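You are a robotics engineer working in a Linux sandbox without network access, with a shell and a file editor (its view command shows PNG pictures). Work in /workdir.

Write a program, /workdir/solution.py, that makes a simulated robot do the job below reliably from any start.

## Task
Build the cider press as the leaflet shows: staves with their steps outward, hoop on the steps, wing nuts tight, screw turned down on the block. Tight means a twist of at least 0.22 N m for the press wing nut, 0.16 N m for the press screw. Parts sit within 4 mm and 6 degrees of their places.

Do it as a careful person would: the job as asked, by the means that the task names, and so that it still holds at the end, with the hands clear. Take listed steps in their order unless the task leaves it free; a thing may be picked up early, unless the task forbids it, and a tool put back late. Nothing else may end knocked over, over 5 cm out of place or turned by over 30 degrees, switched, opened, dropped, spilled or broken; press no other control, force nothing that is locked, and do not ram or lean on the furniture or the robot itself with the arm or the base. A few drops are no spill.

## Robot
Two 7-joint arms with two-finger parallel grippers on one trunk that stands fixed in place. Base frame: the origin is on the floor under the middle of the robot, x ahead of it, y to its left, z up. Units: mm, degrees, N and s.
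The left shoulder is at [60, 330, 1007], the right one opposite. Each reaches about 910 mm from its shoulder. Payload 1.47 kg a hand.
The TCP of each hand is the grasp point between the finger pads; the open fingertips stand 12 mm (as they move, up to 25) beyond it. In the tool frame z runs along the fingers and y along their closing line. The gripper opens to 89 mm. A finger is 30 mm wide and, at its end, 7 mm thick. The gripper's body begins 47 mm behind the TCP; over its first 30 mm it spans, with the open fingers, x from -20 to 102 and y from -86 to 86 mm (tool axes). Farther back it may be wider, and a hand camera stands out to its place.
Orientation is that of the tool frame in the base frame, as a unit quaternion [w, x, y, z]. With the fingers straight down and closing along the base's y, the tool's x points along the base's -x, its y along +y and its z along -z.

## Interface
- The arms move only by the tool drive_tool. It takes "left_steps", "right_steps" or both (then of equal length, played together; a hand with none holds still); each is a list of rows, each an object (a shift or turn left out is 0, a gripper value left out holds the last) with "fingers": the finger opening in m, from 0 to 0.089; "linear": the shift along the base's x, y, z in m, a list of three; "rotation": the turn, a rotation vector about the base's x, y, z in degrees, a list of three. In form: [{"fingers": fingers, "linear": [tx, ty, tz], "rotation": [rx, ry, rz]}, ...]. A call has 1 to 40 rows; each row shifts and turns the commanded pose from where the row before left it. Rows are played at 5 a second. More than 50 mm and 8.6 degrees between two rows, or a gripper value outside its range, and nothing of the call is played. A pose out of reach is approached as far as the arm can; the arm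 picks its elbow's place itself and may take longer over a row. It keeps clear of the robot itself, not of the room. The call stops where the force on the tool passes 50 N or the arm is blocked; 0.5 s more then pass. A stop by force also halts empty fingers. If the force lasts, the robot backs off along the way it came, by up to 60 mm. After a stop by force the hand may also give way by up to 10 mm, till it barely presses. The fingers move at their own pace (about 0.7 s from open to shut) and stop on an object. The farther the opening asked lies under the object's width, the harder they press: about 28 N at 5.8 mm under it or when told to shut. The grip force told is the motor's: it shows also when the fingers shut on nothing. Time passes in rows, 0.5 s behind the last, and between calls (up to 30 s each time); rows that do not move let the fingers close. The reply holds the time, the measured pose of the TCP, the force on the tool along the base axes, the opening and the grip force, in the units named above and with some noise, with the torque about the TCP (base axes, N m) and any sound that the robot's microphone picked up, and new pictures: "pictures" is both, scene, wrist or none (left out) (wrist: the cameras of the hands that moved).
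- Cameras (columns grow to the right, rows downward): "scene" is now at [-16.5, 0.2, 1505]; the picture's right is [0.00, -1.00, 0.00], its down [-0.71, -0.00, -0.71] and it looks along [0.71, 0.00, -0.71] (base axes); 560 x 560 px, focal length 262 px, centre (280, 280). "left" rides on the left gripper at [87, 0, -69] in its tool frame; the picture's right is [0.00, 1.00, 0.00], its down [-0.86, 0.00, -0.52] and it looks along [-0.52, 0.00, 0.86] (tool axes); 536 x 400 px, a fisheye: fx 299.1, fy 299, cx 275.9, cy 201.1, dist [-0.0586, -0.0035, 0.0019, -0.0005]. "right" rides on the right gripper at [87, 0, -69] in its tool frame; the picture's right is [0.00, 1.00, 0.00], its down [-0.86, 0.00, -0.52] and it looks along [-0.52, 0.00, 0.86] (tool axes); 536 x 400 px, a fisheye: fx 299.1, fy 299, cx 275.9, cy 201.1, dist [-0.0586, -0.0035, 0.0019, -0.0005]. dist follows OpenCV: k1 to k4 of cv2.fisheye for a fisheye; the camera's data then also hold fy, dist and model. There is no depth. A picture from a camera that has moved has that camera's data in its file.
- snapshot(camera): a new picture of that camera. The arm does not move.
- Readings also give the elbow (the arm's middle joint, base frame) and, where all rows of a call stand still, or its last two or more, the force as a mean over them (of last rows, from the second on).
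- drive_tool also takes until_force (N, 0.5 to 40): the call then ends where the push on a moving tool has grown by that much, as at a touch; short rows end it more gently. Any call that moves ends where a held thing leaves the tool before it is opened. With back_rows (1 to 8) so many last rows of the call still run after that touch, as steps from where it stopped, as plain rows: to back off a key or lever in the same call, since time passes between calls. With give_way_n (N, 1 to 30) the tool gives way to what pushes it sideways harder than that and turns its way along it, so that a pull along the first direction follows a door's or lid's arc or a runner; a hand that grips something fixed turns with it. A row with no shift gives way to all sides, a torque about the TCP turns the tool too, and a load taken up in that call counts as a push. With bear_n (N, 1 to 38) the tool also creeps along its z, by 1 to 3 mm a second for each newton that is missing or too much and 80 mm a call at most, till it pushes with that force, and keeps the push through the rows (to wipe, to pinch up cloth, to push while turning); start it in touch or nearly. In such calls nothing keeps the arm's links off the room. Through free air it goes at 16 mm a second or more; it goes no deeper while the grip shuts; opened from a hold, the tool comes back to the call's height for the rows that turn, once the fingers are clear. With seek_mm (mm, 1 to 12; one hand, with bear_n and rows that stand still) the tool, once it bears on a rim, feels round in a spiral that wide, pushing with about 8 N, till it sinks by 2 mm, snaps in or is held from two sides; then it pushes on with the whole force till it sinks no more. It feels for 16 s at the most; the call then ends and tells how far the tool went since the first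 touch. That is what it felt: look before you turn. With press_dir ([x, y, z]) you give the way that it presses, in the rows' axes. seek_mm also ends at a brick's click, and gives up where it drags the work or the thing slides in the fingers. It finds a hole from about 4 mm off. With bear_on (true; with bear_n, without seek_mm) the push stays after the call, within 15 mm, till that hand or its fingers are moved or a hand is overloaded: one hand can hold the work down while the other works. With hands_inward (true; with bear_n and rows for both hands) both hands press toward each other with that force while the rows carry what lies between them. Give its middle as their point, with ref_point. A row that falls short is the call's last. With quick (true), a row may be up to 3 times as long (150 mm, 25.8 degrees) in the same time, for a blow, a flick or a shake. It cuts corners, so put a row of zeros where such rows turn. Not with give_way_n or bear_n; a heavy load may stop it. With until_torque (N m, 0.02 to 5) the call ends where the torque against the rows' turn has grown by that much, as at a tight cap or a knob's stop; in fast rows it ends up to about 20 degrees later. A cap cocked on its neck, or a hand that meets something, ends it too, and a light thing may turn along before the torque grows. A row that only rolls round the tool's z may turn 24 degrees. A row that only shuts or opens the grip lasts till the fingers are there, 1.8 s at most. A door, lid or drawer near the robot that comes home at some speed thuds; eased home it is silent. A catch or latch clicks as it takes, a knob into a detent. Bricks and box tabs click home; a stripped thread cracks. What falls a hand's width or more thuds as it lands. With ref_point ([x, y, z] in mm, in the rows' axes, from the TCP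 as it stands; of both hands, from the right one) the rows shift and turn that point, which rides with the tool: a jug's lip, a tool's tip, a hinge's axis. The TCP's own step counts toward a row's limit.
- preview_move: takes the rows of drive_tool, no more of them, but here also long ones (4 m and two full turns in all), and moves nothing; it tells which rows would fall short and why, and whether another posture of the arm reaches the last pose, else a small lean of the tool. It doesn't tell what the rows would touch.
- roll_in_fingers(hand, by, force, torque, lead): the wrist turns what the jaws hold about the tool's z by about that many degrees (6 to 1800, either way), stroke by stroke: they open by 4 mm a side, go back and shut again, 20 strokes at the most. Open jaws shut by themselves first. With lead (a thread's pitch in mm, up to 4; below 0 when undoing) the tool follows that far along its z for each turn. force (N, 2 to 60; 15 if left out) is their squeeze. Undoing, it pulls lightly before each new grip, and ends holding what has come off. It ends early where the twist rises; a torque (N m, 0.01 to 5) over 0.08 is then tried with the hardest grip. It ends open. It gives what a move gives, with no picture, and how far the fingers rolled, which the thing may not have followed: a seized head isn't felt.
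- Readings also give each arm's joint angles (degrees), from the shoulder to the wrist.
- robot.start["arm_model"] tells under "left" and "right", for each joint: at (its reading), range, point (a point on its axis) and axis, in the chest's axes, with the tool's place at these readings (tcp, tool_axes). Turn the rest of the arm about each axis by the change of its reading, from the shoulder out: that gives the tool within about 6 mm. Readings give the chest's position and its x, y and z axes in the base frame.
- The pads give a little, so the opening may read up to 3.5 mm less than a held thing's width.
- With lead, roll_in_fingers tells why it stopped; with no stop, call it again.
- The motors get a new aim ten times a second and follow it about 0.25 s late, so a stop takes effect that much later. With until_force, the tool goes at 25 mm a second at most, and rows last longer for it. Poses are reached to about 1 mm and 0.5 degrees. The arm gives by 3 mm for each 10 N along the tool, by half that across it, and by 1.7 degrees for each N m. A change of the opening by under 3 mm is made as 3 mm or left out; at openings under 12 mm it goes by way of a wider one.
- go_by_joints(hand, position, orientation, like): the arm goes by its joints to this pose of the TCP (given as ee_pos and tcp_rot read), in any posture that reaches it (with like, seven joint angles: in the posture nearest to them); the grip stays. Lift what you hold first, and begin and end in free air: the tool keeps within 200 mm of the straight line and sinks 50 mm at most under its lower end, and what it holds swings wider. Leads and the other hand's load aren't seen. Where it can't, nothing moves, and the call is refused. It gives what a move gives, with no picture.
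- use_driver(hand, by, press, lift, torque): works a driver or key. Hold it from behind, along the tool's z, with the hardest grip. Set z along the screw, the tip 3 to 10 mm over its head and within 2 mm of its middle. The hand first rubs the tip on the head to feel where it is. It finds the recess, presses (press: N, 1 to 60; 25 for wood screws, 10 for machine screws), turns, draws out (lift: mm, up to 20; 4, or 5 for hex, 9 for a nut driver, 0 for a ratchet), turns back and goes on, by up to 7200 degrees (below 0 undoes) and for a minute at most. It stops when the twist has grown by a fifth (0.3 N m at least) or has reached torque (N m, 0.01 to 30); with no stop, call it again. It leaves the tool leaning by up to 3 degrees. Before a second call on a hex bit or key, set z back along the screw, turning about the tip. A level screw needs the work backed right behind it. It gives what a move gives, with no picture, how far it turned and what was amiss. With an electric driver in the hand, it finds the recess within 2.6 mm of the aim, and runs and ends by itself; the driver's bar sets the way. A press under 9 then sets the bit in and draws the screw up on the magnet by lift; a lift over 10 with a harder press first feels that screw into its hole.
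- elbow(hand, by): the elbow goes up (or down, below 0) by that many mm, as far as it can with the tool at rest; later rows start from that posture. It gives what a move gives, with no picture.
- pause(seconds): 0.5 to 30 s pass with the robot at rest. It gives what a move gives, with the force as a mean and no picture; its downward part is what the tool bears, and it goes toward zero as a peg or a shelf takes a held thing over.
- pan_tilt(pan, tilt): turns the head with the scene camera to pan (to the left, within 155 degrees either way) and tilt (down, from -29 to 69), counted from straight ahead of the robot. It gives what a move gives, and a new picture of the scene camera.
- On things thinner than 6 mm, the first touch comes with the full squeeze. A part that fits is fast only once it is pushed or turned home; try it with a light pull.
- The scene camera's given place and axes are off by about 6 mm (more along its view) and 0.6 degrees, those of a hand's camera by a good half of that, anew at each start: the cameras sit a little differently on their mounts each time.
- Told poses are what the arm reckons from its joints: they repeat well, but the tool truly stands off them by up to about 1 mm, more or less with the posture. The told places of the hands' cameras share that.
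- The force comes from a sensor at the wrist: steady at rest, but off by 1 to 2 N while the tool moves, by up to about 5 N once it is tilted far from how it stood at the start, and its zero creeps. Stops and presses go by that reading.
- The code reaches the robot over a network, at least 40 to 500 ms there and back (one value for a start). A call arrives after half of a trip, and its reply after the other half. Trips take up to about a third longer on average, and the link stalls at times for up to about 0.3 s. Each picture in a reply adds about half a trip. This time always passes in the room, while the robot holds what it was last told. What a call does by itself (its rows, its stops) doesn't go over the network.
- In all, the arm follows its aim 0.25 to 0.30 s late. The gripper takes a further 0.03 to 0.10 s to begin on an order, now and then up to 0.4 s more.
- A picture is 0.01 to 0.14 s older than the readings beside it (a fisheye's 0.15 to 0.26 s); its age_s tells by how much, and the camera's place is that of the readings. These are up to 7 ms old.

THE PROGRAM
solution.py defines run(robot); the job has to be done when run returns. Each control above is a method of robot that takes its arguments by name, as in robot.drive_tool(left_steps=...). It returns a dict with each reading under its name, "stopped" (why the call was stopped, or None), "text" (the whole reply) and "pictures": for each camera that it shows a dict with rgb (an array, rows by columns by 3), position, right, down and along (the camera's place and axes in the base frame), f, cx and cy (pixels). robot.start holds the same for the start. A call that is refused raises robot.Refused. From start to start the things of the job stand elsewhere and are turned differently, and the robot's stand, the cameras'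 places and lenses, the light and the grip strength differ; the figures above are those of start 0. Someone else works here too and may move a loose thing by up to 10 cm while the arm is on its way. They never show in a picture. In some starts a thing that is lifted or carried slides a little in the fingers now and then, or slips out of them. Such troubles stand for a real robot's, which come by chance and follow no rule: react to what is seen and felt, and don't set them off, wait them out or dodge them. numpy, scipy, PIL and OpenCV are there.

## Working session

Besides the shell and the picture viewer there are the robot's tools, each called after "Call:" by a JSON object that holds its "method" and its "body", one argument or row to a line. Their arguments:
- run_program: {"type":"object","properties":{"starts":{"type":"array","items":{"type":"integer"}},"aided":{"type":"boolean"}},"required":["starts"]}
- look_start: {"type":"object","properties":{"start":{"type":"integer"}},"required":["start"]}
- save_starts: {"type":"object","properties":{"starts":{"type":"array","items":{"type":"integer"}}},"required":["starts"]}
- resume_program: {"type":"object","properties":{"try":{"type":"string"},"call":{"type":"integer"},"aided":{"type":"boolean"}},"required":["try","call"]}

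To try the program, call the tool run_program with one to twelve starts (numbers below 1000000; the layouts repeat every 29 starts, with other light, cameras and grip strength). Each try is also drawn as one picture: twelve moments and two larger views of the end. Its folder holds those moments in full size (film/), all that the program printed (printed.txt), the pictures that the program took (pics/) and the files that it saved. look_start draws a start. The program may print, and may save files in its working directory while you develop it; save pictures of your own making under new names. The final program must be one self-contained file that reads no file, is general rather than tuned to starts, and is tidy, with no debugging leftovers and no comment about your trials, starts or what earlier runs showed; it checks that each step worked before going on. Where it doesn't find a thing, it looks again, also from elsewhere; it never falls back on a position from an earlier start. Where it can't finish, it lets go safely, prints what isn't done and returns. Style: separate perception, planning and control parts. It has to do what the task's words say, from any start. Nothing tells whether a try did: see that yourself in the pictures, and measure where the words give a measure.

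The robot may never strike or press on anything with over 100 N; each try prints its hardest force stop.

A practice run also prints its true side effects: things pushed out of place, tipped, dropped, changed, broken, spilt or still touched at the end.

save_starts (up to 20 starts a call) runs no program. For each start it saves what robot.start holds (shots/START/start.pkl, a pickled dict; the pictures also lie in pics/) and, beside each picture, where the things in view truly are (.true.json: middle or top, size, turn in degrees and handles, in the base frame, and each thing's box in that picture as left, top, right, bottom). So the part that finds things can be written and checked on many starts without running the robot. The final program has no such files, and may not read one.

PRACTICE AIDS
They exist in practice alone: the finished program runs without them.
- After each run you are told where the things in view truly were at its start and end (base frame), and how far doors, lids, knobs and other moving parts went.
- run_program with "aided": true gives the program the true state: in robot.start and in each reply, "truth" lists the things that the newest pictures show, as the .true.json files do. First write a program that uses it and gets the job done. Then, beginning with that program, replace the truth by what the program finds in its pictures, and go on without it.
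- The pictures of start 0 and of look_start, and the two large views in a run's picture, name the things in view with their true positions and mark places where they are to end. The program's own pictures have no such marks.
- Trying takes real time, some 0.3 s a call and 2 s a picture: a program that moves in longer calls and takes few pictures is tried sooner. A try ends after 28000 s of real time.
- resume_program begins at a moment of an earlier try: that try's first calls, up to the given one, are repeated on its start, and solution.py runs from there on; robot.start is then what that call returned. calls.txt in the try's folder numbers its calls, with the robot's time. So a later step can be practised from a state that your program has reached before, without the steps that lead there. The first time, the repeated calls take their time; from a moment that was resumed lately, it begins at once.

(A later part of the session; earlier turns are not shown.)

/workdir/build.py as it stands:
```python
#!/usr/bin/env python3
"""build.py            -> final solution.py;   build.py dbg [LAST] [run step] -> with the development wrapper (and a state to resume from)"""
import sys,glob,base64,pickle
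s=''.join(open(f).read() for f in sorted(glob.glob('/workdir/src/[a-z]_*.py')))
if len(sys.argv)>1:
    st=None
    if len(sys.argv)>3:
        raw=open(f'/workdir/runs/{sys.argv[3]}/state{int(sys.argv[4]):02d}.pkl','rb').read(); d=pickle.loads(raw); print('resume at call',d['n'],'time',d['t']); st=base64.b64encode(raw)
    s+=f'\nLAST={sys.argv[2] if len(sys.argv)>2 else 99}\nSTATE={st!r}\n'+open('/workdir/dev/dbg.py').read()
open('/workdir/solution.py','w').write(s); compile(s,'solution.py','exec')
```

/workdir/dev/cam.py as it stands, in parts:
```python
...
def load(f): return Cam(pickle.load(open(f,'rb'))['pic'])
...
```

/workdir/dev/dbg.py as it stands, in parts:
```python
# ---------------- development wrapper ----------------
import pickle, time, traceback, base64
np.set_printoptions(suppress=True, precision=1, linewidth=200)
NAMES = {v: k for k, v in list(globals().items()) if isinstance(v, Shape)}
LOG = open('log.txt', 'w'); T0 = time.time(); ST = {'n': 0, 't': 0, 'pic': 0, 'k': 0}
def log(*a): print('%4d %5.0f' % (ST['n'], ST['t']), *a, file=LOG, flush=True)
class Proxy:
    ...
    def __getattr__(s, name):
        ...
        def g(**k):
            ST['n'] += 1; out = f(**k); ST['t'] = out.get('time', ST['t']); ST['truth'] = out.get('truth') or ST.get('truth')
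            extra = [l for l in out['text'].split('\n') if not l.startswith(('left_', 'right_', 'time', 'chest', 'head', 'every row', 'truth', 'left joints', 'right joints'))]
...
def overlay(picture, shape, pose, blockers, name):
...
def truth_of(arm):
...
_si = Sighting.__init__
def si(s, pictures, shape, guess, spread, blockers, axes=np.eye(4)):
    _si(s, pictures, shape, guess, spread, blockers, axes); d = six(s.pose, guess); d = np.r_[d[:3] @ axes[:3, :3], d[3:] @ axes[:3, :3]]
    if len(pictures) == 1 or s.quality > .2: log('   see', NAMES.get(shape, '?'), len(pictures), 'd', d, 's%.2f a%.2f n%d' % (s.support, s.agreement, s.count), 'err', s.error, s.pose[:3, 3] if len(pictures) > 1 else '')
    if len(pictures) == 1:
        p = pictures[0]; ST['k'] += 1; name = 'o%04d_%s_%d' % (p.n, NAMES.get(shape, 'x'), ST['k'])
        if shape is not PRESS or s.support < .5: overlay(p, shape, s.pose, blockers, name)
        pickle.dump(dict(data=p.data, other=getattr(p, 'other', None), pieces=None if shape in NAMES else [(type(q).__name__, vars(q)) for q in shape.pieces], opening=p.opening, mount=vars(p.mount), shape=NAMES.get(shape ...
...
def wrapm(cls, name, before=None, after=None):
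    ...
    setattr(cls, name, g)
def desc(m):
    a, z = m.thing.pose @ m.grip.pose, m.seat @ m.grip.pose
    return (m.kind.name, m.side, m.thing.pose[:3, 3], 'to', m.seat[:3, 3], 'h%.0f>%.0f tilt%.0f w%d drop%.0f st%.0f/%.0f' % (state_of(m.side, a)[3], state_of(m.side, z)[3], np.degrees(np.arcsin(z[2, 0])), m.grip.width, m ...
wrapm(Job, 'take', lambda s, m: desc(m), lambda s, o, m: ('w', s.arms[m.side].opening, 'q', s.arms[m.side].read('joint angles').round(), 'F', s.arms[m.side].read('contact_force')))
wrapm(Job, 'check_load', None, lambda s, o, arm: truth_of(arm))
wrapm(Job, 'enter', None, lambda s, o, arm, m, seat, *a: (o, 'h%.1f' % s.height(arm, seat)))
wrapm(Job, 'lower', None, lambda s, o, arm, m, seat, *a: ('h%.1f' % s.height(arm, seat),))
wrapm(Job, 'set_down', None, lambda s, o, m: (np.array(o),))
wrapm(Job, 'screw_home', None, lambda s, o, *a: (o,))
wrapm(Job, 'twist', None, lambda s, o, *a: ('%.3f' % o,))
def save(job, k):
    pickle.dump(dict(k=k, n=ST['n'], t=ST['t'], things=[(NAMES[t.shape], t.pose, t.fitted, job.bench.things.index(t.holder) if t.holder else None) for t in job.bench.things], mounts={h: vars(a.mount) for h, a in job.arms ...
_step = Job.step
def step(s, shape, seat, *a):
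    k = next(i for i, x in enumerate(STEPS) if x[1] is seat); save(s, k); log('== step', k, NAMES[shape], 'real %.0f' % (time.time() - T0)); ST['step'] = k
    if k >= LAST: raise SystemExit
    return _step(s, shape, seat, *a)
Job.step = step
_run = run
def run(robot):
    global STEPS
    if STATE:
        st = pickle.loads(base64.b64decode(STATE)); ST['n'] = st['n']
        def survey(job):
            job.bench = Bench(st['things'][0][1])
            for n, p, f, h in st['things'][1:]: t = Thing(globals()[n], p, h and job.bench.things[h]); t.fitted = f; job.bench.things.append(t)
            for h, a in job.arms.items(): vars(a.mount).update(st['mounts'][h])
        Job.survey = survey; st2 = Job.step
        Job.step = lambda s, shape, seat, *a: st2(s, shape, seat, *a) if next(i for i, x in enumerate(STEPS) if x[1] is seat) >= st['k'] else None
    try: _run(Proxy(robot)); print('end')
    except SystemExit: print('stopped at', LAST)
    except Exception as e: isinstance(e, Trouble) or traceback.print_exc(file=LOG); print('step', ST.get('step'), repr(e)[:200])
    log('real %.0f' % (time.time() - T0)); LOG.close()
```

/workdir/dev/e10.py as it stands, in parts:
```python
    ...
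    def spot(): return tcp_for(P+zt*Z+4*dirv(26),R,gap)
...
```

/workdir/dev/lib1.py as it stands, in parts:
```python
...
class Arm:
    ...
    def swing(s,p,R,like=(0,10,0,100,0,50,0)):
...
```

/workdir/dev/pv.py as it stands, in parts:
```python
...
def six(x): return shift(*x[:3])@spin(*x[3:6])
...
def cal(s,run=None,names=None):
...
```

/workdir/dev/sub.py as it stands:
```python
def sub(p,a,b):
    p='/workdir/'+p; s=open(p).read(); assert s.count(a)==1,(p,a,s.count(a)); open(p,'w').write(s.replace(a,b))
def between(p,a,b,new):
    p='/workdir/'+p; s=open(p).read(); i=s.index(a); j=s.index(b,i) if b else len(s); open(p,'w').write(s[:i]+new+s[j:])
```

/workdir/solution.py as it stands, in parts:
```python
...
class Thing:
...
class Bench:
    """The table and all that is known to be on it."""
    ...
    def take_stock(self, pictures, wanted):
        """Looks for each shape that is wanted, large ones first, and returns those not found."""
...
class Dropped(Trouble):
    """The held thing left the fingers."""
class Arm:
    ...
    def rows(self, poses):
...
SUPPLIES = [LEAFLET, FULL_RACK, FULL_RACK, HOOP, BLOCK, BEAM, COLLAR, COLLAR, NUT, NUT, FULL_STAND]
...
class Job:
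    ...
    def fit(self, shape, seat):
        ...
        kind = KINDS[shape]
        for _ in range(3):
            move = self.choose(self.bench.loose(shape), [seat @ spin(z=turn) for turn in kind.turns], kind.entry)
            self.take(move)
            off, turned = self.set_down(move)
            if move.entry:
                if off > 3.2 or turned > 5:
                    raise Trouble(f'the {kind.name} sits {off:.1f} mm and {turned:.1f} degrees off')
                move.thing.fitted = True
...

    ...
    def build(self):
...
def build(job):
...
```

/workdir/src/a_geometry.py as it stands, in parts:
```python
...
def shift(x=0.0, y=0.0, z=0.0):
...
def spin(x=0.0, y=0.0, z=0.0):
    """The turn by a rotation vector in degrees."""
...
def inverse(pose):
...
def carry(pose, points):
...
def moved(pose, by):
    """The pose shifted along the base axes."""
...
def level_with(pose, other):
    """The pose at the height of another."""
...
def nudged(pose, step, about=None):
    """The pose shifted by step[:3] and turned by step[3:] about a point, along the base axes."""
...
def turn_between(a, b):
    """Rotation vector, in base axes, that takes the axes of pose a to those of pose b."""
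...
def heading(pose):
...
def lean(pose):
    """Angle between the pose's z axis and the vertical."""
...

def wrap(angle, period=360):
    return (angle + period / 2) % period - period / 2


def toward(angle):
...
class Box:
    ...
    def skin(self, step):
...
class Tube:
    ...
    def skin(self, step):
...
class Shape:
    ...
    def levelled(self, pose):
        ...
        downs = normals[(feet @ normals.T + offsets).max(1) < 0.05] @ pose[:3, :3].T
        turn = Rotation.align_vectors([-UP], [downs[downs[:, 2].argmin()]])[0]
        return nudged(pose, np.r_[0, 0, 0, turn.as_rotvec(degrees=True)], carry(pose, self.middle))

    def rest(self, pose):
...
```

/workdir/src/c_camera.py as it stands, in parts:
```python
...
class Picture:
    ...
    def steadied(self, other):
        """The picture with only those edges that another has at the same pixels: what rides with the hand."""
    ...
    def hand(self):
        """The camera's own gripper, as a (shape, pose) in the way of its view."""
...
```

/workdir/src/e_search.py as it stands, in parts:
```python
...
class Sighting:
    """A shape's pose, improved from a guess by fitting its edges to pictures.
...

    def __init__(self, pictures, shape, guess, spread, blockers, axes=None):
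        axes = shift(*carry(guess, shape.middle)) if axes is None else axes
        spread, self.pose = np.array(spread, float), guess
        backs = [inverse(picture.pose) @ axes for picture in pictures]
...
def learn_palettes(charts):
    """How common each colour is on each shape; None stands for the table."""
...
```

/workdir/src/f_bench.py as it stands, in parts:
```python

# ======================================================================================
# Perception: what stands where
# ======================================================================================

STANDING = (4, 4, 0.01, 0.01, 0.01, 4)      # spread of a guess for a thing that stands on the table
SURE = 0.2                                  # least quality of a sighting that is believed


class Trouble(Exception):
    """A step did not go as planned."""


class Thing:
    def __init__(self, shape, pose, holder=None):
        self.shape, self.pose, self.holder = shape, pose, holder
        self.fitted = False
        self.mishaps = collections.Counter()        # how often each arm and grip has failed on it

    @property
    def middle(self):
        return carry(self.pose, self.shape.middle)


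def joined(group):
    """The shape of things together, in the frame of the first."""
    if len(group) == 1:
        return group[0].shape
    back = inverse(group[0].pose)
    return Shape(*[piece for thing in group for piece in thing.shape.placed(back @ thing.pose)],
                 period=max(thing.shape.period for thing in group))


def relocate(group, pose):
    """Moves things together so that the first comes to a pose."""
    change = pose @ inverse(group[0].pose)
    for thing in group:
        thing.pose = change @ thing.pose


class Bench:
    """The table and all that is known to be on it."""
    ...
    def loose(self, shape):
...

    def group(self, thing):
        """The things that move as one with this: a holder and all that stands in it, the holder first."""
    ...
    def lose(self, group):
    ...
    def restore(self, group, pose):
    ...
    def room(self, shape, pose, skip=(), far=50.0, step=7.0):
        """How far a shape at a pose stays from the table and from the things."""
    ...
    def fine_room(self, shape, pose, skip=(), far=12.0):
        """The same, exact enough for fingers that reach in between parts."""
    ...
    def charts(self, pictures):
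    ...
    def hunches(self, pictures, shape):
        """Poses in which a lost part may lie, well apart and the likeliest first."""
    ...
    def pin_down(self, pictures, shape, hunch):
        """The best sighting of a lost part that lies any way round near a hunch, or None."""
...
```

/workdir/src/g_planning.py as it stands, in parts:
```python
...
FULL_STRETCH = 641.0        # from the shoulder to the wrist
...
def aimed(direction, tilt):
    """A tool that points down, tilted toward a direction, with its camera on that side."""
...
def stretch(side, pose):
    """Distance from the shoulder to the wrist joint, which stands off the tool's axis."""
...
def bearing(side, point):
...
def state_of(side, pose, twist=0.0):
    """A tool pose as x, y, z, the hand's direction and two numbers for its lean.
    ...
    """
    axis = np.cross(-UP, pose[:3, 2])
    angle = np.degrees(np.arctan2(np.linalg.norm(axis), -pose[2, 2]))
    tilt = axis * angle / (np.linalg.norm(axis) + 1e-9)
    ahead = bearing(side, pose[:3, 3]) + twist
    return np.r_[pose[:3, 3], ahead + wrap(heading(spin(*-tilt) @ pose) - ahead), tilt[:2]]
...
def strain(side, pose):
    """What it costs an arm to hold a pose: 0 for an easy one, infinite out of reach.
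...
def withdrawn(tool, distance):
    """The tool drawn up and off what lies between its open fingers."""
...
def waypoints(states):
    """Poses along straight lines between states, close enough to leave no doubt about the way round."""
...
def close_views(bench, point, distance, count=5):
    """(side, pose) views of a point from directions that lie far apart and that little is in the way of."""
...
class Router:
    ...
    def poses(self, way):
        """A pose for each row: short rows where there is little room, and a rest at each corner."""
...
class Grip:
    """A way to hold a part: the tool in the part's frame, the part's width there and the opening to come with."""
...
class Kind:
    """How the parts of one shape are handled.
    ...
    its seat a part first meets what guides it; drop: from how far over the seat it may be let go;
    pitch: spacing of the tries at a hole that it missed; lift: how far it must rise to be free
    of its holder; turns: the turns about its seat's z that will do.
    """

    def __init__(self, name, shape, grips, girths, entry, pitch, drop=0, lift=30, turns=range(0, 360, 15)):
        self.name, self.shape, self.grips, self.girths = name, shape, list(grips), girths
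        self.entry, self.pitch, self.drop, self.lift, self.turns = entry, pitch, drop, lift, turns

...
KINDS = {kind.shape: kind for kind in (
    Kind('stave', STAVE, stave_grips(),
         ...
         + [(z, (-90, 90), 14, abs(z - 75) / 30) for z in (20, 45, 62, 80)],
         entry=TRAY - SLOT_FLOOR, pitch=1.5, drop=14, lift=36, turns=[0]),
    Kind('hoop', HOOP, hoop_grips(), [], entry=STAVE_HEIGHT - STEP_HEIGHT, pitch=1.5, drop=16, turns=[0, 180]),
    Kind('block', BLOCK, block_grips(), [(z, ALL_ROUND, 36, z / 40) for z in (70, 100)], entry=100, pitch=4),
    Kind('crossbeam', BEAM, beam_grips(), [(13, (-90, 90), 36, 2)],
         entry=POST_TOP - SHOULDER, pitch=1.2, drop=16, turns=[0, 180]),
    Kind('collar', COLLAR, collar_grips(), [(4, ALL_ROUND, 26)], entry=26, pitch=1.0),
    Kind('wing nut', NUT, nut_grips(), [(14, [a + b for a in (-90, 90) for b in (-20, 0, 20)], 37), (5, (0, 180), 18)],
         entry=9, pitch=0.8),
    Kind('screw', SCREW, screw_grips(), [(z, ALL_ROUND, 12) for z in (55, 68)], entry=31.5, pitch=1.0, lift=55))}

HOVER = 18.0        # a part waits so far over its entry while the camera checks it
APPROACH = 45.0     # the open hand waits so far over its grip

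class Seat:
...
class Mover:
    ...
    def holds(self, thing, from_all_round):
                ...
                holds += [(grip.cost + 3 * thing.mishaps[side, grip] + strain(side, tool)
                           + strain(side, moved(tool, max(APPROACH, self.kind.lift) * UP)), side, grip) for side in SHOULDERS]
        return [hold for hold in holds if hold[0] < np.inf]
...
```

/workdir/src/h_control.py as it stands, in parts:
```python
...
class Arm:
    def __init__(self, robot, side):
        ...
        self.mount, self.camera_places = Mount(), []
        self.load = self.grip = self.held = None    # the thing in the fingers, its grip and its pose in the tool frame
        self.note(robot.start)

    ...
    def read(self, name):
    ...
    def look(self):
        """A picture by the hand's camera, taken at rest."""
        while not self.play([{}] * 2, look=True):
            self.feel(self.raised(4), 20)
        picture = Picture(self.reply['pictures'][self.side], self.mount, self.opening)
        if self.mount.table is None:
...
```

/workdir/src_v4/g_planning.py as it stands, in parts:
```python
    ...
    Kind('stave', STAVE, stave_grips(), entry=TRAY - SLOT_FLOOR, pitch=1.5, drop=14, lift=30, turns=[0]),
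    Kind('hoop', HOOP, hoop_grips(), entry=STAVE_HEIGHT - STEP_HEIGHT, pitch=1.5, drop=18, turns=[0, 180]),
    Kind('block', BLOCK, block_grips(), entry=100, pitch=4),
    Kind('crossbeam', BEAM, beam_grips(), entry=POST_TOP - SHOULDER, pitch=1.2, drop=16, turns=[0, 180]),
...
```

```bash
cd /workdir && python3 - <<'E'
exec(open('dev/sub.py').read())
sub('src/h_control.py','''        while not self.play([{}] * 2, look=True):
            self.feel(self.raised(4), 20)
''','''        self.play([{}] * 2, look=True)
''')
sub('src/h_control.py','''        self.load = self.grip = self.held = None    # the thing in the fingers, its grip and its pose in the tool frame
''','''        self.load = self.grip = None        # the thing in the fingers, and how it was taken
        self.held = self.taken = None       # its pose in the tool frame: as last seen, and as last known for sure
''')
G='src/g_planning.py'
sub(G,'''    pitch: spacing of the tries at a hole that it missed; lift: how far it must rise to be free
    of its holder; turns: the turns about its seat's z that will do.''','''    pitch: spacing of the tries at a hole that it missed; turns: the turns about its seat's z that will do.''')
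sub(G,"drop=0, lift=30, turns","drop=0, turns"); sub(G,"self.entry, self.pitch, self.drop, self.lift, self.turns = entry, pitch, drop, lift, turns","self.entry, self.pitch, self.drop, self.turns = entry, pitch, drop, turns")
sub(G,"drop=14, lift=36,","drop=14,"); sub(G,", pitch=1.0, lift=55)",", pitch=1.0)"); sub(G,"max(APPROACH, self.kind.lift)","APPROACH"); sub(G,"pitch=1.5, drop=16, turns=[0, 180]),\n    Kind('block'","pitch=1.5, drop=18, turns=[0, 180]),\n    Kind('block'")
sub('src/f_bench.py','''    def group(self, thing):''','''    def strays(self):
        """Loose parts that lie on the press."""
        back = inverse(self.press.pose)
        return [thing for shape in KINDS for thing in self.loose(shape)
                if (np.abs(carry(back @ thing.pose, shape.skin())[:, :2]) < PRESS.pieces[0].half[:2] - 5).all(1).any()]

    def group(self, thing):''')
open('src/j_handler.py','w').write('''

# ======================================================================================
# Control: taking parts and setting them down
# ======================================================================================

# Spreads of a held part's pose along the tool's axes: as it was taken, after a slide, and after a swing.
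IN_HAND, SLID, SWUNG = (1.2, 0.4, 1.2, 0.4, 1, 0.4), (2.5, 0.5, 2.5, 0.7, 2.5, 0.7), (4, 1, 4, 2, 9, 2)


def hole_search(pitch, ahead):
    """Sideways offsets at which to try a hole, nearest first; a part is least sure along the fingers' width."""
    spots = [pitch * (i * toward(0) + j * toward(60)) for i in range(-6, 7) for j in range(-6, 7)]
    return carry(spin(z=ahead), sorted(spots, key=lambda spot: round(np.hypot(spot[0] / 1.3, spot[1]), 2)))


class Handler:
    def __init__(self, rig):
        self.rig, self.bench = rig, rig.bench

    def see(self, picture, group, guess, spreads):
        """A group of things in a picture, sought ever wider round a guess; None if it isn't there."""
        shape, blockers = joined(group), self.bench.blockers(*group)
        sightings = []
        for spread in spreads:
            sightings.append(Sighting([picture], shape, guess, spread, blockers))
            if sightings[-1].support > 0.6 and sightings[-1].quality > SURE:
                break
        seen = max(sightings, key=lambda seen: seen.quality)
        return seen if seen.quality > SURE else None

    def check_load(self, arm, steps):
        """Updates how the load sits in the fingers; gives the picture from where the hand then stands.

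        Two pictures, one of the steps apart, tell the load's edges from those behind it. A part
        that is seen end on shows too few edges to tell a slide; that is left to the touch.
        """
        def sight(slide, spread):
            guess = moved(picture.tool @ arm.taken, -slide * UP)
            return Sighting([picture.steadied(first)], arm.load.shape, guess, spread, self.bench.blockers(arm.load),
                            picture.tool @ shift(z=fingertip(arm.opening) - 8))

        first, body = arm.look(), arm.body()
        arm.slide(max((moved(arm.pose, step) for step in steps),
                      key=lambda pose: self.bench.room(body, pose, [arm.load], 8) - min(9, strain(arm.side, pose))), 6)
        picture = arm.look()
        seen = sight(0, IN_HAND)
        if seen.count > 90 and seen.support < 0.8:
            other = max([sight(slide, SLID) for slide in range(0, 33, 8)] + [sight(slide, SWUNG) for slide in (0, 10)],
                        key=lambda other: other.support)
            if other.support > max(0.68, seen.support + 0.12):
                seen, arm.taken = other, inverse(picture.tool) @ other.pose
        arm.held = inverse(picture.tool) @ seen.pose if seen.support > 0.5 else arm.taken
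        arm.load.pose = picture.tool @ arm.held
        return picture

    def offset(self, picture):
        """How far the press seems shifted from this posture of the arm, whose reckoning is not exact."""
        press = self.bench.press
        seen = Sighting([picture], PRESS, press.pose, (0.8, 0.8, 0.4, 0.02, 0.02, 0.02), self.bench.blockers(press))
        return seen.pose @ inverse(press.pose) if seen.support > 0.3 else np.eye(4)

    def can_make(self, move):
        """Whether the robot agrees that the arm reaches all the stops of a move."""
        arm = self.rig.arms[move.side]
        self.rig.park(but=arm)
        stops = [] if arm.load else [withdrawn(move.thing.pose @ move.grip.pose, rise) for rise in (APPROACH, 0)]
        stops += [moved(move.seat.pose @ move.grip.pose, rise * UP) for rise in (move.seat.entry + HOVER, move.drop)]
        return arm.reaches(waypoints([arm.state] + [state_of(move.side, stop) for stop in stops]))

    def make(self, move):
        try:
            self.take(move)
            self.set_down(move)
        except Trouble:
            move.thing.mishaps[move.side, move.grip] += 1
            raise

    # ---- taking

    def aim_at(self, arm, move):
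        """Corrects a thing's pose by a look from just over it."""
        thing, picture, group = move.thing, arm.look(), self.bench.group(move.thing)
        seen = self.see(picture, group, group[0].pose, ((1.5, 1.5, 0.5, 0.1, 0.1, 1), (5, 5, 0.5, 0.1, 0.1, 6)))
        if seen is None or seen.support < 0.4:
            raise Trouble(f'the {move.kind.name} is no longer where it was')
        relocate(group, seen.pose)
        if thing.holder:
            thing.pose = (self.see(picture, [thing], thing.pose, ((0.4, 0.4, 0.2, 0.15, 0.15, 1),)) or thing).pose

    def take(self, move):
        arm, thing, grip = self.rig.arms[move.side], move.thing, move.grip
        self.rig.go(arm, withdrawn(thing.pose @ grip.pose, APPROACH), grip.opening)
        self.aim_at(arm, move)
        tool = thing.pose @ grip.pose
        arm.slide(withdrawn(tool, APPROACH - 5))
        if not arm.feel(tool) and np.linalg.norm(arm.pose[:3, 3] - tool[:3, 3]) > 2:
            raise Trouble(f'the fingers met something over the {move.kind.name}')
        arm.set_fingers(0)
        if not max(-3.5, 1.5 - grip.width) < arm.opening - grip.width < 2.5:
            arm.set_fingers(grip.opening)
            raise Trouble(f'the fingers missed the {move.kind.name}')
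        # The jaws centre and square the part; the rest of the hand's error stays in the grip.
        error = inverse(arm.pose) @ tool
        pitch = turn_between(np.eye(4), error)[1]
        arm.held = arm.taken = shift(error[0, 3], 0, error[2, 3]) @ spin(y=pitch) @ inverse(grip.pose)
        arm.load, arm.grip, thing.holder = thing, grip, None
        self.lift(arm)

    def lift(self, arm):
        """Draws the load straight up till it is free of what it stood in, and checks how it hangs."""
        thing = arm.load
        rise = next((rise for rise in range(30, 140, 6)
                     if self.bench.room(thing.shape, moved(thing.pose, (rise - SLIDE) * UP), [thing], 9, 4.0) > 8), 30)
        if stretch(arm.side, moved(arm.pose, rise * UP)) > FULL_STRETCH + 4:
            rise = 30
        if not arm.feel(moved(arm.pose, (rise - 10) * UP), 15, 5):
            raise Trouble(f'the {KINDS[thing.shape].name} is stuck')
        self.check_load(arm, [10 * UP])

    # ---- setting down

    def height(self, arm, place):
        """How far the load is over a place."""
        return (arm.pose @ arm.held)[2, 3] - place[2, 3]

    def line_up(self, arm, seat):
        """Brings the load square over a seat, by the camera; gives the seat's pose as seen from there."""
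        picture = self.check_load(arm, carry(spin(z=heading(arm.pose)), [[x, y, 2] for x in (-9, 9) for y in (-4, 4)]))
        place = seat.pose
        if seat.holder:
            place = (self.see(picture, [seat.holder], seat.holder.pose, [(1, 1, 0.3, 0.02, 0.02, 0.02)]) or seat.holder).pose
            place = place @ inverse(seat.holder.pose) @ seat.pose
        elif seat.entry:
            place = self.offset(picture) @ seat.pose
        goal = moved(place, (seat.entry + HOVER - 2) * UP) @ inverse(arm.held)
        arm.slide(level_with(goal, arm.pose) if goal[2, 3] < arm.pose[2, 3] else goal, 6)
        arm.slide(goal, 4)
        return place

    def enter(self, arm, move, place, tries):
        """Feels for the hole round the place where it was seen; tells whether the load went in."""
        entry, rim = move.seat.entry, -np.inf
        bottom = moved(place, (max(entry - 10, move.drop) - 0.5) * UP) @ inverse(arm.held)
        for count, aside in enumerate(hole_search(move.kind.pitch, heading(arm.pose))[:tries]):
            goal = moved(bottom, aside)
            if count:
                over = moved(arm.pose, 4 * UP)
                arm.follow([moved(arm.pose, 2 * UP), over] + [level_with(goal, over)] * 2)
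            arm.feel(goal, 3.5, 2)
            if self.height(arm, place) < max(entry - 4.3, rim - min(entry - 2, 14)):
                return True
            rim = max(rim, min(self.height(arm, place), entry + SLIDE))
        return False

    def lower(self, arm, move, place, idle_force):
        """Lowers the load to where it is let go, giving way to what rubs on it."""
        beyond = 0 if move.drop else 1.5 if move.seat.entry else 8
        for _ in range(5):
            left = self.height(arm, place) - move.drop
            if left < 0.8 or arm.feel(moved(arm.pose, -(left + beyond) * UP), 5 if move.seat.entry else 3.5, 3):
                return
            if self.height(arm, place) - move.drop < 2 or not move.seat.entry:
                return
            arm.rest()
            aside = (arm.read('contact_force') - idle_force) * (1, 1, 0) * 0.15
            arm.slide(moved(arm.pose, np.clip(aside, -1, 1) + 0.8 * UP))

    def let_go(self, arm):
        """Opens the fingers as far as there is room, and draws the hand up."""
        thing, arm.load = arm.load, None
        openings = np.linspace(arm.grip.opening, arm.grip.width + 5, 4)
        arm.set_fingers(next((opening for opening in openings
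                              if self.bench.fine_room(whole_hand(round(opening)), arm.pose, [thing]) > 2), openings[-1]))
        arm.slide(arm.raised(APPROACH), 6)

    def set_down(self, move):
        arm, thing, seat = self.rig.arms[move.side], move.thing, move.seat
        self.rig.go(arm, moved(seat.pose, (seat.entry + HOVER) * UP) @ inverse(arm.held))
        for tries in (9, 40):
            place = self.line_up(arm, seat)
            arm.rest()
            idle_force = arm.read('contact_force')
            if not seat.entry or self.enter(arm, move, place, tries):
                break
            arm.slide(moved(arm.pose, max(6, seat.entry + HOVER - self.height(arm, place)) * UP), 6)
        else:
            raise Trouble(f'the {move.kind.name} does not go in')
        self.lower(arm, move, place, idle_force)
        self.let_go(arm)
        spreads = ((1, 1, 1, 0.7, 0.7, 1), (2, 2, 6, 3, 3, 3)) if seat.entry else ((1.5, 1.5, 0.4, 0.1, 0.1, 2), STANDING)
        picture = arm.look()
        sightings = [self.see(picture, [thing], guess, spreads) for guess in (place, thing.pose)[:1 + bool(move.drop)]]
        seen = max(filter(None, sightings), key=lambda seen: seen.quality, default=None)
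        if seen is None:
            raise Trouble(f'the {move.kind.name} is not where it was set down')
        thing.pose, thing.holder = seat.pose @ inverse(place) @ seen.pose, seat.holder

    def put_away(self, arm):
        """Sets the load down on a free spot."""
        self.lift(arm)
        grip = Grip(inverse(arm.held), arm.grip.width, arm.grip.opening)
        moves = Mover(self.bench, KINDS[arm.load.shape]).put_downs(arm.side, arm.load, grip)
        moves = list(itertools.islice(filter(self.can_make, moves), 2))
        if not moves:
            raise Trouble(f'there is no place to put the {KINDS[arm.load.shape].name} down')
        self.set_down(moves[self.rig.dice.integers(len(moves))])

    def abandon(self, arm):
        """Lowers the load till it rests on whatever is under it, and lets go."""
        arm.feel(moved(arm.pose, (self.bench.height - carry(arm.load.pose, arm.load.shape.skin())[:, 2].min() - 3) * UP))
        self.let_go(arm)
''')
open('src/k_fork.py','w').write('''

# ======================================================================================
# Control: turning nuts and the screw home
# ======================================================================================

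class Thread:
    """A part that is turned home with the two fingers as a fork round its wings or bar.

    run: how far it goes down from its seat; tight: the twist that the task asks for, N m.
    The fork's tips stand `level` over the part's underside, `gap` apart, and leave the part's way
    for the stroke back by opening to `wide` and rising by `hop`.
    """

    def __init__(self, pitch, run, tight, level, gap, wide, hop, tilt, ahead):
        self.pitch, self.run, self.tight = pitch, run, tight
        self.level, self.gap, self.wide, self.hop, self.tilt, self.ahead = level, gap, wide, hop, tilt, ahead


THREADS = {NUT: Thread(pitch=1.5, run=9, tight=0.22, level=14, gap=13, wide=46, hop=0, tilt=16, ahead=0),
           SCREW: Thread(pitch=2.5, run=14.5, tight=0.16, level=87, gap=29, wide=89, hop=18, tilt=26, ahead=4)}


class Fork:
    """Turns one part that sits at the start of its thread, half a turn at a stroke."""
    FIRST, LAST = -80.0, 100.0      # the roll of the hand at the ends of a stroke
    CLEAR = 38.0                    # so far up the fork is free of the part

    def __init__(self, rig, thing, place):
        self.rig, self.thing, self.thread = rig, thing, THREADS[thing.shape]
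        self.axis, self.end = place[:3, 3] * (1, 1, 0), place[2, 3] - self.thread.run
        self.level = thing.pose[2, 3]
        self.arm = rig.arms['left' if self.axis[1] > rig.bench.press.pose[1, 3] + 50 else 'right']
        self.direction = bearing(self.arm.side, self.axis)

    def pose(self, roll, rise=0.0):
        thread = self.thread
        point = self.axis + (max(self.level, self.end) + thread.level + rise) * UP + thread.ahead * toward(self.direction)
        return moved(aimed(self.direction, thread.tilt) @ spin(z=roll) @ shift(z=-fingertip(thread.gap)), point)

    @property
    def roll(self):
        return 10 + wrap(heading(inverse(self.pose(10)) @ self.arm.pose))

    def roll_to(self, stop, step, **options):
        """Rolls the hand, and tells whether it got there; a part that runs on ahead of the fork does not stop it."""
        for _ in range(8):
            count = int(abs(stop - self.roll) / step) + 1
            if self.arm.play([{'rotation': (self.arm.pose[:3, 2] * (stop - self.roll) / count).tolist()}] * count, **options):
                return True
            if 'left the tool' not in self.arm.reply['stopped']:
                break
        return False

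    def twist(self):
        """The torque on the tool about the thread."""
        self.arm.rest()
        lever = (self.arm.pose[:3, 3] - self.axis) / 1000
        return self.arm.read('wrist_torque')[2] + np.cross(lever, self.arm.read('contact_force'))[2]

    def sight(self):
        """Looks how far down the part is and how it is turned."""
        picture, thing = self.arm.look(), self.thing
        guesses = [shift(*self.axis[:2], level) @ spin(z=turn) for turn in range(0, 180, 20)
                   for level in np.linspace(self.end, self.end + self.thread.run, 3)]
        seen = max((Sighting([picture], thing.shape, guess, (0.5, 0.5, 1.5, 0.1, 0.1, 6), self.rig.bench.blockers(thing))
                    for guess in guesses), key=lambda seen: seen.quality)
        if seen.quality < SURE:
            raise Trouble(f'the {KINDS[thing.shape].name} is not on its thread')
        self.level = seen.pose[2, 3]
        thing.pose = shift(*self.axis[:2], self.level) @ spin(z=heading(seen.pose))

    def run_down(self):
        """Strokes till the twist rises; gives the twist reading of the idle hand."""
        arm, thread = self.arm, self.thread
        for _ in range(int(2 * thread.run / thread.pitch) + 8):
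            start = self.roll
            arm.slide(self.pose(start), 8)
            arm.set_fingers(thread.gap)
            idle = self.twist()
            free = self.roll_to(self.LAST, 15, until_torque=0.15)
            self.level -= (self.roll - start) / 360 * thread.pitch
            if not free and self.level < self.end + 4 or not free and self.twist() - idle > 0.1:
                return idle
            self.release(self.thread.hop)
            self.roll_to(self.FIRST, 23)
        raise Trouble(f'the {KINDS[self.thing.shape].name} does not come tight')

    def release(self, rise):
        self.arm.set_fingers(self.thread.wide)
        if rise:
            self.arm.slide(self.pose(self.roll, rise), 8)

    def tighten(self, idle):
        """Turns on in small steps to about twice the twist asked for; gives the twist that was reached."""
        loaded = self.twist()
        for _ in range(25):
            if loaded - idle > 1.9 * self.thread.tight:
                break
            self.roll_to(self.roll + 2, 3)
            loaded = self.twist()
        self.roll_to(self.roll - 8, 3)
        return loaded - self.twist()

    def screw_home(self):
        """Tells whether the part ended tight and all the way down."""
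        self.rig.go(self.arm, self.pose(10, self.CLEAR), self.thread.wide)
        self.sight()
        self.rig.go(self.arm, self.pose(10 + wrap(self.direction - heading(self.thing.pose) - 10, 180), self.CLEAR))
        twist = self.tighten(self.run_down())
        self.release(self.CLEAR)
        self.sight()
        return twist > 1.3 * self.thread.tight and self.level < self.end + 3.5
''')
open('src/l_job.py','w').write('''

# ======================================================================================
# Control: the job
# ======================================================================================

# The leaflet's steps: each part with its seat in the frame of the press.
LEAFLET_STEPS = ([(STAVE, spin(z=angle) @ shift(SLOT_RING, 0, SLOT_FLOOR))
                  for angle in (0, 30, 60, 90, 120, 150, -30, -60, -90, -120, -150, 180)]
                 + [(HOOP, shift(z=SLOT_FLOOR + STEP_HEIGHT)), (BLOCK, shift(z=TRAY)), (BEAM, shift(z=SHOULDER))]
                 + [(COLLAR, shift(0, side * POST_SPAN, 216)) for side in (1, -1)]
                 + [(NUT, shift(0, side * POST_SPAN, 233)) for side in (1, -1)] + [(SCREW, shift(z=184.5))])
MOST_TRIES = 14     # moves and looks round that may go by without a step getting done


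class Step:
    def __init__(self, shape, place):
        self.shape, self.place, self.kind = shape, place, KINDS[shape]
        self.seats = [Seat(place @ spin(z=turn), self.kind.entry) for turn in self.kind.turns]
        self.thing, self.tight = None, False

    @property
    def done(self):
        return self.thing is not None and (self.tight or self.shape not in THREADS)

    def seated(self, pose):
        """The exact pose of a part that is seen in this step's place, or None if it is not there."""
        off = inverse(self.place) @ pose
        turn, sunk = heading(off), 0.0
        if self.shape in THREADS:
            sunk = np.clip(off[2, 3], -THREADS[self.shape].run, 2)
        elif self.shape.period > ROUND:
            turn -= wrap(turn, self.shape.period)
        exact = shift(z=sunk) @ spin(z=turn)
        apart = np.linalg.norm(carry(off, self.shape.middle) - carry(exact, self.shape.middle))
        return self.place @ exact if apart < 3.2 and np.linalg.norm(turn_between(exact, off)) < 5 else None

    def update(self, bench):
        """Notes whether the part has left its place, or one has come to it."""
        if self.thing and not self.thing.fitted:
            self.thing, self.tight = None, False
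        for thing in bench.loose(self.shape):
            pose = None if self.thing else self.seated(thing.pose)
            if pose is not None:
                self.thing, thing.pose, thing.fitted = thing, pose, True


class Job:
    def __init__(self, robot):
        self.rig = Rig(robot)
        self.lookout = Lookout(self.rig)
        self.handler, self.steps = None, []

    def begin(self, scatter):
        self.lookout.survey(scatter)
        self.handler = Handler(self.rig)
        self.steps = [Step(shape, self.rig.bench.press.pose @ place) for shape, place in LEAFLET_STEPS]

    def choose(self, step):
        """The best move toward a step; what has fallen onto the press comes first."""
        bench = self.rig.bench
        tasks = [([thing], step.seats if thing.shape is step.shape else []) for thing in bench.strays()]
        for things, seats in tasks + [(bench.loose(step.shape), step.seats)]:
            for move in Mover(bench, KINDS[things[0].shape]).plans(things, seats) if things else ():
                if self.handler.can_make(move):
                    return move
        raise Trouble(f'no {step.kind.name} can be brought to its place')

    def advance(self, step):
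        if step.thing:
            step.tight = Fork(self.rig, step.thing, step.place).screw_home()
            return
        move = self.choose(step)
        self.handler.make(move)
        step.update(self.rig.bench)
        if move.seat in step.seats and not step.thing:
            move.thing.mishaps[move.side, move.grip] += 1

    def free_hands(self):
        for arm in self.rig.arms.values():
            if arm.load:
                self.handler.put_away(arm)
            elif not arm.is_home and arm.pose[2, 3] < arm.home[2, 3] - 40:
                arm.feel(arm.raised(APPROACH), 15)

    def review(self, scatter):
        self.free_hands()
        self.lookout.review(scatter)
        for step in self.steps:
            step.update(self.rig.bench)

    def note(self, trouble):
        print(f'setback: {trouble}')
        for arm in self.rig.arms.values():
            if arm.load and isinstance(trouble, Dropped):
                self.rig.bench.lose([arm.load])
                arm.load = None

    def work(self):
        """Does the steps in order. After a setback, when the staves stand and at the end it looks everything over."""
        unsure, tries, most_done = False, 0, 0
        while tries < MOST_TRIES:
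            left = [step for step in self.steps if not step.done]
            try:
                if not self.steps:
                    self.begin(15 * tries)
                elif unsure:
                    self.review(15 * min(tries, 4))
                    unsure = False
                elif left:
                    self.advance(left[0])
                    unsure = left[0].done and (len(left) == 1 or left[1].shape is HOOP)
                else:
                    return
            except Trouble as trouble:
                self.note(trouble)
                unsure = bool(self.steps)
            done = sum(step.done for step in self.steps)
            tries, most_done = (0, done) if done > most_done else (tries + 1, most_done)

    def finish(self):
        """Leaves the hands empty and clear, and tells what is not done."""
        for last in (False, False, True) if self.steps else ():
            try:
                for arm in self.rig.arms.values():
                    if arm.load:
                        self.handler.abandon(arm) if last else self.handler.put_away(arm)
                self.rig.park()
            except Trouble as trouble:
                self.note(trouble)
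        left = [step.kind.name for step in self.steps if not step.done] if self.steps else ['everything']
        print('not done: ' + ', '.join(left) if left else 'the press is built')


def run(robot):
    job = Job(robot)
    try:
        job.work()
    finally:
        job.finish()
''')
E
grep -n "tries\b" src/l_job.py | head -3; pip list 2>/dev/null | grep -i -E "scipy|numpy|opencv|flake|lint"
```

```text
101:        unsure, tries, most_done = False, 0, 0
102:        while tries < MOST_TRIES:
106:                    self.begin(15 * tries)
```

```bash
cd /workdir && python3 - <<'E'
exec(open('dev/sub.py').read())
sub('src/a_geometry.py','''        turn = Rotation.align_vectors([-UP], [downs[downs[:, 2].argmin()]])[0]
        return nudged(pose, np.r_[0, 0, 0, turn.as_rotvec(degrees=True)], carry(pose, self.middle))
''','''        return nudged(pose, np.r_[0, 0, 0, -tilt_of(downs[downs[:, 2].argmin()])], carry(pose, self.middle))
''')
sub('src/a_geometry.py','def wrap(angle','''def tilt_of(direction):
    """The rotation vector of the shortest turn from straight down to a direction."""
    axis = np.cross(-UP, direction)
    return axis * np.degrees(np.arctan2(np.linalg.norm(axis), -direction[2])) / (np.linalg.norm(axis) + 1e-9)


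def wrap(angle''')
between('src/g_planning.py','    axis = np.cross(-UP, pose[:3, 2])','    ahead = bearing(side, pose[:3, 3]) + twist','    tilt = tilt_of(pose[:3, 2])\n')
sub('src/k_fork.py','''            free = self.roll_to(self.LAST, 15, until_torque=0.15)
            self.level -= (self.roll - start) / 360 * thread.pitch
            if not free and self.level < self.end + 4 or not free and self.twist() - idle > 0.1:
                return idle
''','''            for _ in range(3):
                if self.roll_to(self.LAST, 15, until_torque=0.15):
                    break
                if self.twist() - idle > 0.08:
                    return idle
            self.level -= (self.roll - start) / 360 * thread.pitch
''')
open('build.py','w').write('''#!/usr/bin/env python3
"""build.py -> final solution.py;   build.py dbg ["last=5,drop={step:row},only=[steps],state=('run',step)"] -> with the development wrapper"""
import sys,glob,base64,pickle,zlib
s=''.join(open(f).read() for f in sorted(glob.glob('/workdir/src/[a-z]_*.py')))
if len(sys.argv)>1:
    o=eval('dict(%s)'%(sys.argv[2] if len(sys.argv)>2 else ''))
    if 'state' in o:
        raw=open(f'/workdir/runs/{o["state"][0]}/state{o["state"][1]:04d}.pkl','rb').read(); print('resume at call',o['state'][1]); o['state']=base64.b64encode(raw)
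    s+=f'\\nOPT={o!r}\\n'+open('/workdir/dev/dbg.py').read()
else: s=''.join(l for l in s.splitlines(True) if '# DEV' not in l)
open('/workdir/solution.py','w').write(s); compile(s,'solution.py','exec')
''')
D='dev/dbg.py'
sub(D,'import pickle, time, traceback, base64','import pickle, time, traceback, base64, zlib')
sub(D,'axes=np.eye(4)):\n    _si(s, pictures, shape, guess, spread, blockers, axes); d = six(s.pose, guess); d = np.r_[d[:3] @ axes[:3, :3], d[3:] @ axes[:3, :3]]',
 'axes=None):\n    _si(s, pictures, shape, guess, spread, blockers, axes); d = six(s.pose, guess); A = np.eye(3) if axes is None else axes[:3, :3]; d = np.r_[d[:3] @ A, d[3:] @ A]\n    if ST.get("quiet"): return')
sub(D,"log('   see', NAMES.get(shape, '?'), len(pictures), 'd', d, 's%.2f a%.2f n%d' % (s.support, s.agreement, s.count), 'err', s.error, s.pose[:3, 3] if len(pictures) > 1 else '')","log('   see', NAMES.get(shape, '?'), len(pictures), 'd', d, 's%.2f a%.2f n%d' % (s.support, s.agreement, s.count), *(('at', carry(s.pose, shape.middle), 'lean%.0f' % lean(s.pose)) if len(pictures) > 1 else ()))")
sub(D,"if len(pictures) == 1 or s.quality > .2:","if True:")
sub(D,"    if len(pictures) == 1:\n","    if len(pictures) == 1 and not OPT.get('lean'):\n")
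sub(D,"        if shape is not PRESS or s.support < .5: overlay(p, shape, s.pose, blockers, name)","        if shape is PRESS and s.support > .5: return\n        overlay(p, shape, s.pose, blockers, name)")
between(D,'def desc(m):',None,'''def desc(m):
    a, z = m.thing.pose @ m.grip.pose, m.seat.pose @ m.grip.pose
    return (m.kind.name, m.side, m.thing.middle, 'lean%.0f' % lean(m.thing.pose), 'to', m.seat.pose[:3, 3], 'e%d h%.0f>%.0f tilt%.0f>%.0f w%d drop%.0f st%.0f/%.0f' % (m.seat.entry, state_of(m.side, a)[3], state_of(m.side, z)[3], np.degrees(np.arcsin(a[2, 0])), np.degrees(np.arcsin(z[2, 0])), m.grip.width, m.drop, stretch(m.side, a), stretch(m.side, moved(z, (m.seat.entry + HOVER) * UP))), 'real %.0f' % (time.time() - T0))
wrapm(Handler, 'take', lambda s, m: desc(m), lambda s, o, m: ('w', s.rig.arms[m.side].opening, 'q', s.rig.arms[m.side].read('joint angles').round()))
wrapm(Handler, 'check_load', None, lambda s, o, arm, *a: ('held', (inverse(arm.grip.pose) - arm.held)[:3, 3], *truth_of(arm)))
wrapm(Handler, 'enter', None, lambda s, o, arm, m, seat, *a: (o, 'h%.1f' % s.height(arm, seat)))
wrapm(Handler, 'lower', None, lambda s, o, arm, m, seat, *a: ('h%.1f' % s.height(arm, seat),))
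wrapm(Handler, 'set_down', None, lambda s, o, m: (six(m.thing.pose, m.seat.pose),))
wrapm(Handler, 'put_away', lambda s, *a: ())
wrapm(Handler, 'can_make', None, lambda s, o, m: (o,) if o else (o, *desc(m)))
wrapm(Fork, 'screw_home', None, lambda s, o, *a: (o,))
wrapm(Fork, 'tighten', None, lambda s, o, *a: ('%.3f' % o,))
_sg = Fork.sight
def sg(s):
    ST['quiet'] = 1
    try: _sg(s)
    finally: ST['quiet'] = 0
    log(' sight level %.1f (end %.1f) heading %.0f' % (s.level, s.end, heading(s.thing.pose)))
Fork.sight = sg
wrapm(Bench, 'lose', lambda s, g: (NAMES[g[0].shape], g[0].middle))
wrapm(Bench, 'restore', lambda s, g, p: (NAMES[g[0].shape], carry(p, g[0].shape.middle), 'lean%.0f' % lean(p)))
def pack(b): return dict(things=[(NAMES[t.shape], t.pose, t.fitted, b.things.index(t.holder) if t.holder else None) for t in b.things], lost=[[(NAMES[t.shape], t.pose) for t in g] for g in b.lost], palettes={NAMES.get(k): np.float16(v * 100) for k, v in b.palettes.items()})
def dump(name, **d): open(name, 'wb').write(zlib.compress(pickle.dumps(d)))
def keep(name):
    f = getattr(Bench, name)
    def g(b, pictures, shape, *a):
        t = time.time(); ST['k'] += 1; base = 'r%04d_%s_%s_%d' % (ST['n'], name, NAMES[shape], ST['k'])
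        dump(base + '.pkl', bench=pack(b), shape=NAMES[shape], args=a, truth=ST.get('alltruth'), pics=[dict(data=p.data, opening=p.opening, mount=vars(p.mount)) for p in pictures])
        out = f(b, pictures, shape, *a); log(' ' + name, NAMES[shape], [carry(p, shape.middle).round() for p in out[:4]] if name == 'hunches' else out and (carry(out.pose, shape.middle), 'lean%.0f q%.2f' % (lean(out.pose), out.quality)), '%.0fs' % (time.time() - t))
        if name == 'pin_down' and out:
            for k, p in enumerate(pictures): overlay(p, shape, out.pose, b.blockers(), base + '_%d' % k)
        return out
    setattr(Bench, name, g)
keep('hunches'); keep('pin_down')
def save(job): dump('state%04d.pkl' % ST['n'], n=ST['n'], bench=pack(job.rig.bench), tight=[s.tight for s in job.steps], mounts={h: vars(a.mount) for h, a in job.rig.arms.items()})
_adv = Job.advance
def adv(s, step):
    k = ST['step'] = OPT.get('only', range(20))[s.steps.index(step)]; save(s); log('== step', k, NAMES[step.shape], 'real %.0f' % (time.time() - T0))
    if k >= OPT.get('last', 99): raise SystemExit
    return _adv(s, step)
Job.advance = adv
_rev = Job.review
def rev(s, *a):
    if not any(x.load for x in s.rig.arms.values()): save(s)
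    log('== review', 'real %.0f' % (time.time() - T0)); ST['alltruth'] = []; _rev(s, *a); log(' reviewed; lost', [NAMES[g[0].shape] for g in s.rig.bench.lost])
Job.review = rev
_note = Job.note
def note(s, t): log('!! TROUBLE', repr(t)); ST.setdefault('notes', []).append('%s:%s' % (ST.get('step'), str(t)[4:34])); _note(s, t)
Job.note = note
_print = print
def print(*a, **k):
    if 'file' in k or not str(a[0]).startswith('setback'): _print(*a, **k)
if 'only' in OPT: LEAFLET_STEPS = [LEAFLET_STEPS[k] for k in OPT['only']]
MOST_TRIES = OPT.get('tries', MOST_TRIES)
_fol = Arm.follow
def fol(s, poses):
    k = OPT.get('drop', {}).get(ST.get('step'))
    if k is not None and s.load and np.linalg.norm(poses[-1][:2, 3] - s.pose[:2, 3]) > 60:
        del OPT['drop'][ST['step']]; rows = s.rows(poses); k = min(k, len(rows) - 4); rows = rows[:k + 3]; rows[k]['fingers'] = (s.grip.width + 9) / 1000
        s.play(rows[-40:]); log('   injected drop'); raise Dropped('the injected drop')
    return _fol(s, poses)
Arm.follow = fol
def unpack(d):
    G = globals(); b = Bench(d['things'][0][1], [])
    for n, p, f, h in d['things'][1:]: t = Thing(G[n], p); t.fitted = f; b.things.append(t)
    for t, (n, p, f, h) in zip(b.things, d['things']): t.holder = h and b.things[h]
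    for g in d['lost']:
        ts = [Thing(G[n], p) for n, p in g]; b.lost.append(ts)
        for t in ts[1:]: t.holder = ts[0]
    b.palettes = {k and G[k]: np.float64(v) / 100 for k, v in d['palettes'].items()}
    return b
_run = run
def run(robot):
    if 'state' in OPT:
        st = pickle.loads(zlib.decompress(base64.b64decode(OPT['state']))); ST['n'] = st['n']
        def survey(lk, scatter):
            lk.rig.bench = unpack(st['bench'])
            for h, a in lk.rig.arms.items(): vars(a.mount).update(st['mounts'][h])
        Lookout.survey = survey; _beg = Job.begin
        def beg(job, *a):
            _beg(job, *a); b = job.rig.bench
            for t in b.things: t.fitted = False
            for s_, t in zip(job.steps, st['tight']): s_.update(b); s_.tight = t
            if b.lost or OPT.get('review'): raise Trouble('the resumed state')
        Job.begin = beg
    try: _run(Proxy(robot))
    except SystemExit: print('stopped')
    except Exception as e: traceback.print_exc(file=LOG); print('step', ST.get('step'), repr(e)[:200])
    print(ST.get('notes', [])[:12]); log('real %.0f' % (time.time() - T0)); LOG.close()
''')
sub(D,"ST['truth'] = out.get('truth') or ST.get('truth')","ST['truth'] = out.get('truth') or ST.get('truth'); ST.setdefault('alltruth', []).append(out.get('truth')) if out.get('truth') else 0")
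E
./build.py dbg "last=4,drop={0:1,1:3,2:5,3:2},tries=6" && python3 -c "
import re
s=open('solution.py').read()
import ast,builtins
t=ast.parse(s); names={n.id for n in ast.walk(t) if isinstance(n,ast.Name) and isinstance(n.ctx,ast.Load)}
defs={n.id for n in ast.walk(t) if isinstance(n,ast.Name) and isinstance(n.ctx,ast.Store)}|{n.name for n in ast.walk(t) if isinstance(n,(ast.FunctionDef,ast.ClassDef,ast.ExceptHandler))}|{a.arg for n in ast.walk(t) if isinstance(n,ast.arguments) for a in n.args+[x for x in (n.vararg,n.kwarg) if x]}|{(a.asname or a.name) for n in ast.walk(t) if isinstance(n,(ast.Import,ast.ImportFrom)) for a in n.names}
print(names-defs-set(dir(builtins)))"
cat > dev/t17.py <<'E'
exec(open('/workdir/dev/pv.py').read())
s=int(sys.argv[1]); pics,P=cal(s); pics=list(pics.values()); t=time.time()
b=Bench(P,SUPPLIES); b.take_stock(pics,b.lost); print('stock',time.time()-t,len(b.things),len(b.lost)); t=time.time()
b.palettes=learn_palettes(b.charts(pics)); print('pal',time.time()-t); N={v:k for k,v in list(globals().items()) if isinstance(v,Shape)}
for sh in (STAVE,NUT,SCREW,COLLAR,HOOP,BLOCK,BEAM):
    th=b.loose(sh)[0]; true=th.pose.copy(); b.lose([th]); t=time.time(); H=b.hunches(pics,sh); t1=time.time()
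    seen=b.pin_down(pics,sh,H[0]) if H else None
    print(N[sh],'true',th.middle,[carry(h,sh.middle).round() for h in H[:3]],'%.0f %.0f s'%(t1-t,time.time()-t1), seen and (carry(seen.pose,sh.middle)-th.middle,turn_between(true,seen.pose),round(seen.quality,2)))
    b.restore([th],true)
t=time.time(); print([(v[0],state_of(*v).round()) for v in close_views(b,b.loose(STAVE)[0].middle,230)],time.time()-t)
E
python3 dev/t17.py 3
```

```text
set()
stock 29.1561541557312 25 0
pal 1.7769277095794678Traceback (most recent call last):
  File "/workdir/dev/t17.py", line 6, in <module>
    th=b.loose(sh)[0]; true=th.pose.copy(); b.lose([th]); t=time.time(); H=b.hunches(pics,sh); t1=time.time()
                                                                           ~~~~~~~~~^^^^^^^^^
  File "/workdir/src/f_bench.py", line 139, in hunches
    for worth, pose in [(1, seen.pose)] * bool(seen) + traces.guesses():
                            ^^^^^^^^^
AttributeError: 'NoneType' object has no attribute 'pose'
```

```bash
cd /workdir && sed -i 's/in \[(1, seen.pose)\] \* bool(seen) + traces.guesses():/in ([(1, seen.pose)] if seen else []) + traces.guesses():/' src/f_bench.py && python3 dev/t17.py 3
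```

```text
stock 30.102645874023438 25 0
pal 1.8708505630493164
STAVE true [577.21 295.6  806.06] [array([578., 300., 817.]), array([ 858., -421.,  968.]), array([ 978., -541.,  748.])] 10 6 s (array([ 2.83,  0.85, 11.62]), array([  -1.39,    0.24, -167.83]), np.float64(0.33))
NUT true [640.24 390.25 751.86] [array([640., 390., 752.]), array([ 755., -221., 1022.]), array([488., 231., 752.])] 11 5 s (array([-0.01,  0.  , -0.15]), array([ -0.  ,   0.  , 179.92]), np.float64(0.35))
SCREW true [ 741.94 -389.68  801.56] [array([ 744., -393.,  804.]), array([ 731., -401.,  888.]), array([ 733., -361.,  854.])] 10 6 s (array([-0.2 ,  0.13,  0.76]), array([-0.  ,  0.  , -0.09]), np.float64(0.58))
COLLAR true [575.43 379.84 744.06] [array([575., 380., 744.]), array([ 834., -392., 1019.]), array([ 996., -522.,  742.])] 9 4 s (array([-0.17,  0.21, -0.97]), array([  -0.  ,    0.  , -105.39]), np.float64(0.92))
HOOP true [844.96 341.94 751.06] [array([845., 342., 751.])] 10 6 s (array([ 0.26,  0.22, -0.63]), array([  -0.  ,   -0.  , -179.99]), np.float64(0.57))
BLOCK true [ 805.25 -254.18  805.06] [array([ 805., -254.,  805.]), array([ 774., -210.,  818.]), array([ 822., -231.,  759.])] 10 6 s (array([ 0.15, -0.11, -0.61]), array([  0.  ,  -0.  , 107.23]), np.float64(0.72))
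BEAM true [592.07  39.35 753.11] [array([592.,  39., 753.]), array([596.,  97., 752.]), array([594.,  35., 805.])] 10 7 s (array([-0.03,  0.02, -0.22]), array([0., 0., 0.]), np.float64(0.6))
[('left', array([503., 155., 870.,  50.,  58., -48.])), ('left', array([565., 273., 934., 110.,   0.,  -0.])), ('right', array([463., 268., 870., -12., -16., -73.])), ('right', array([540., 232., 932.,  18.,  10., -29.])), ('right', array([467., 208., 870.,  18.,  23., -71.]))] 0.18628859519958496
```

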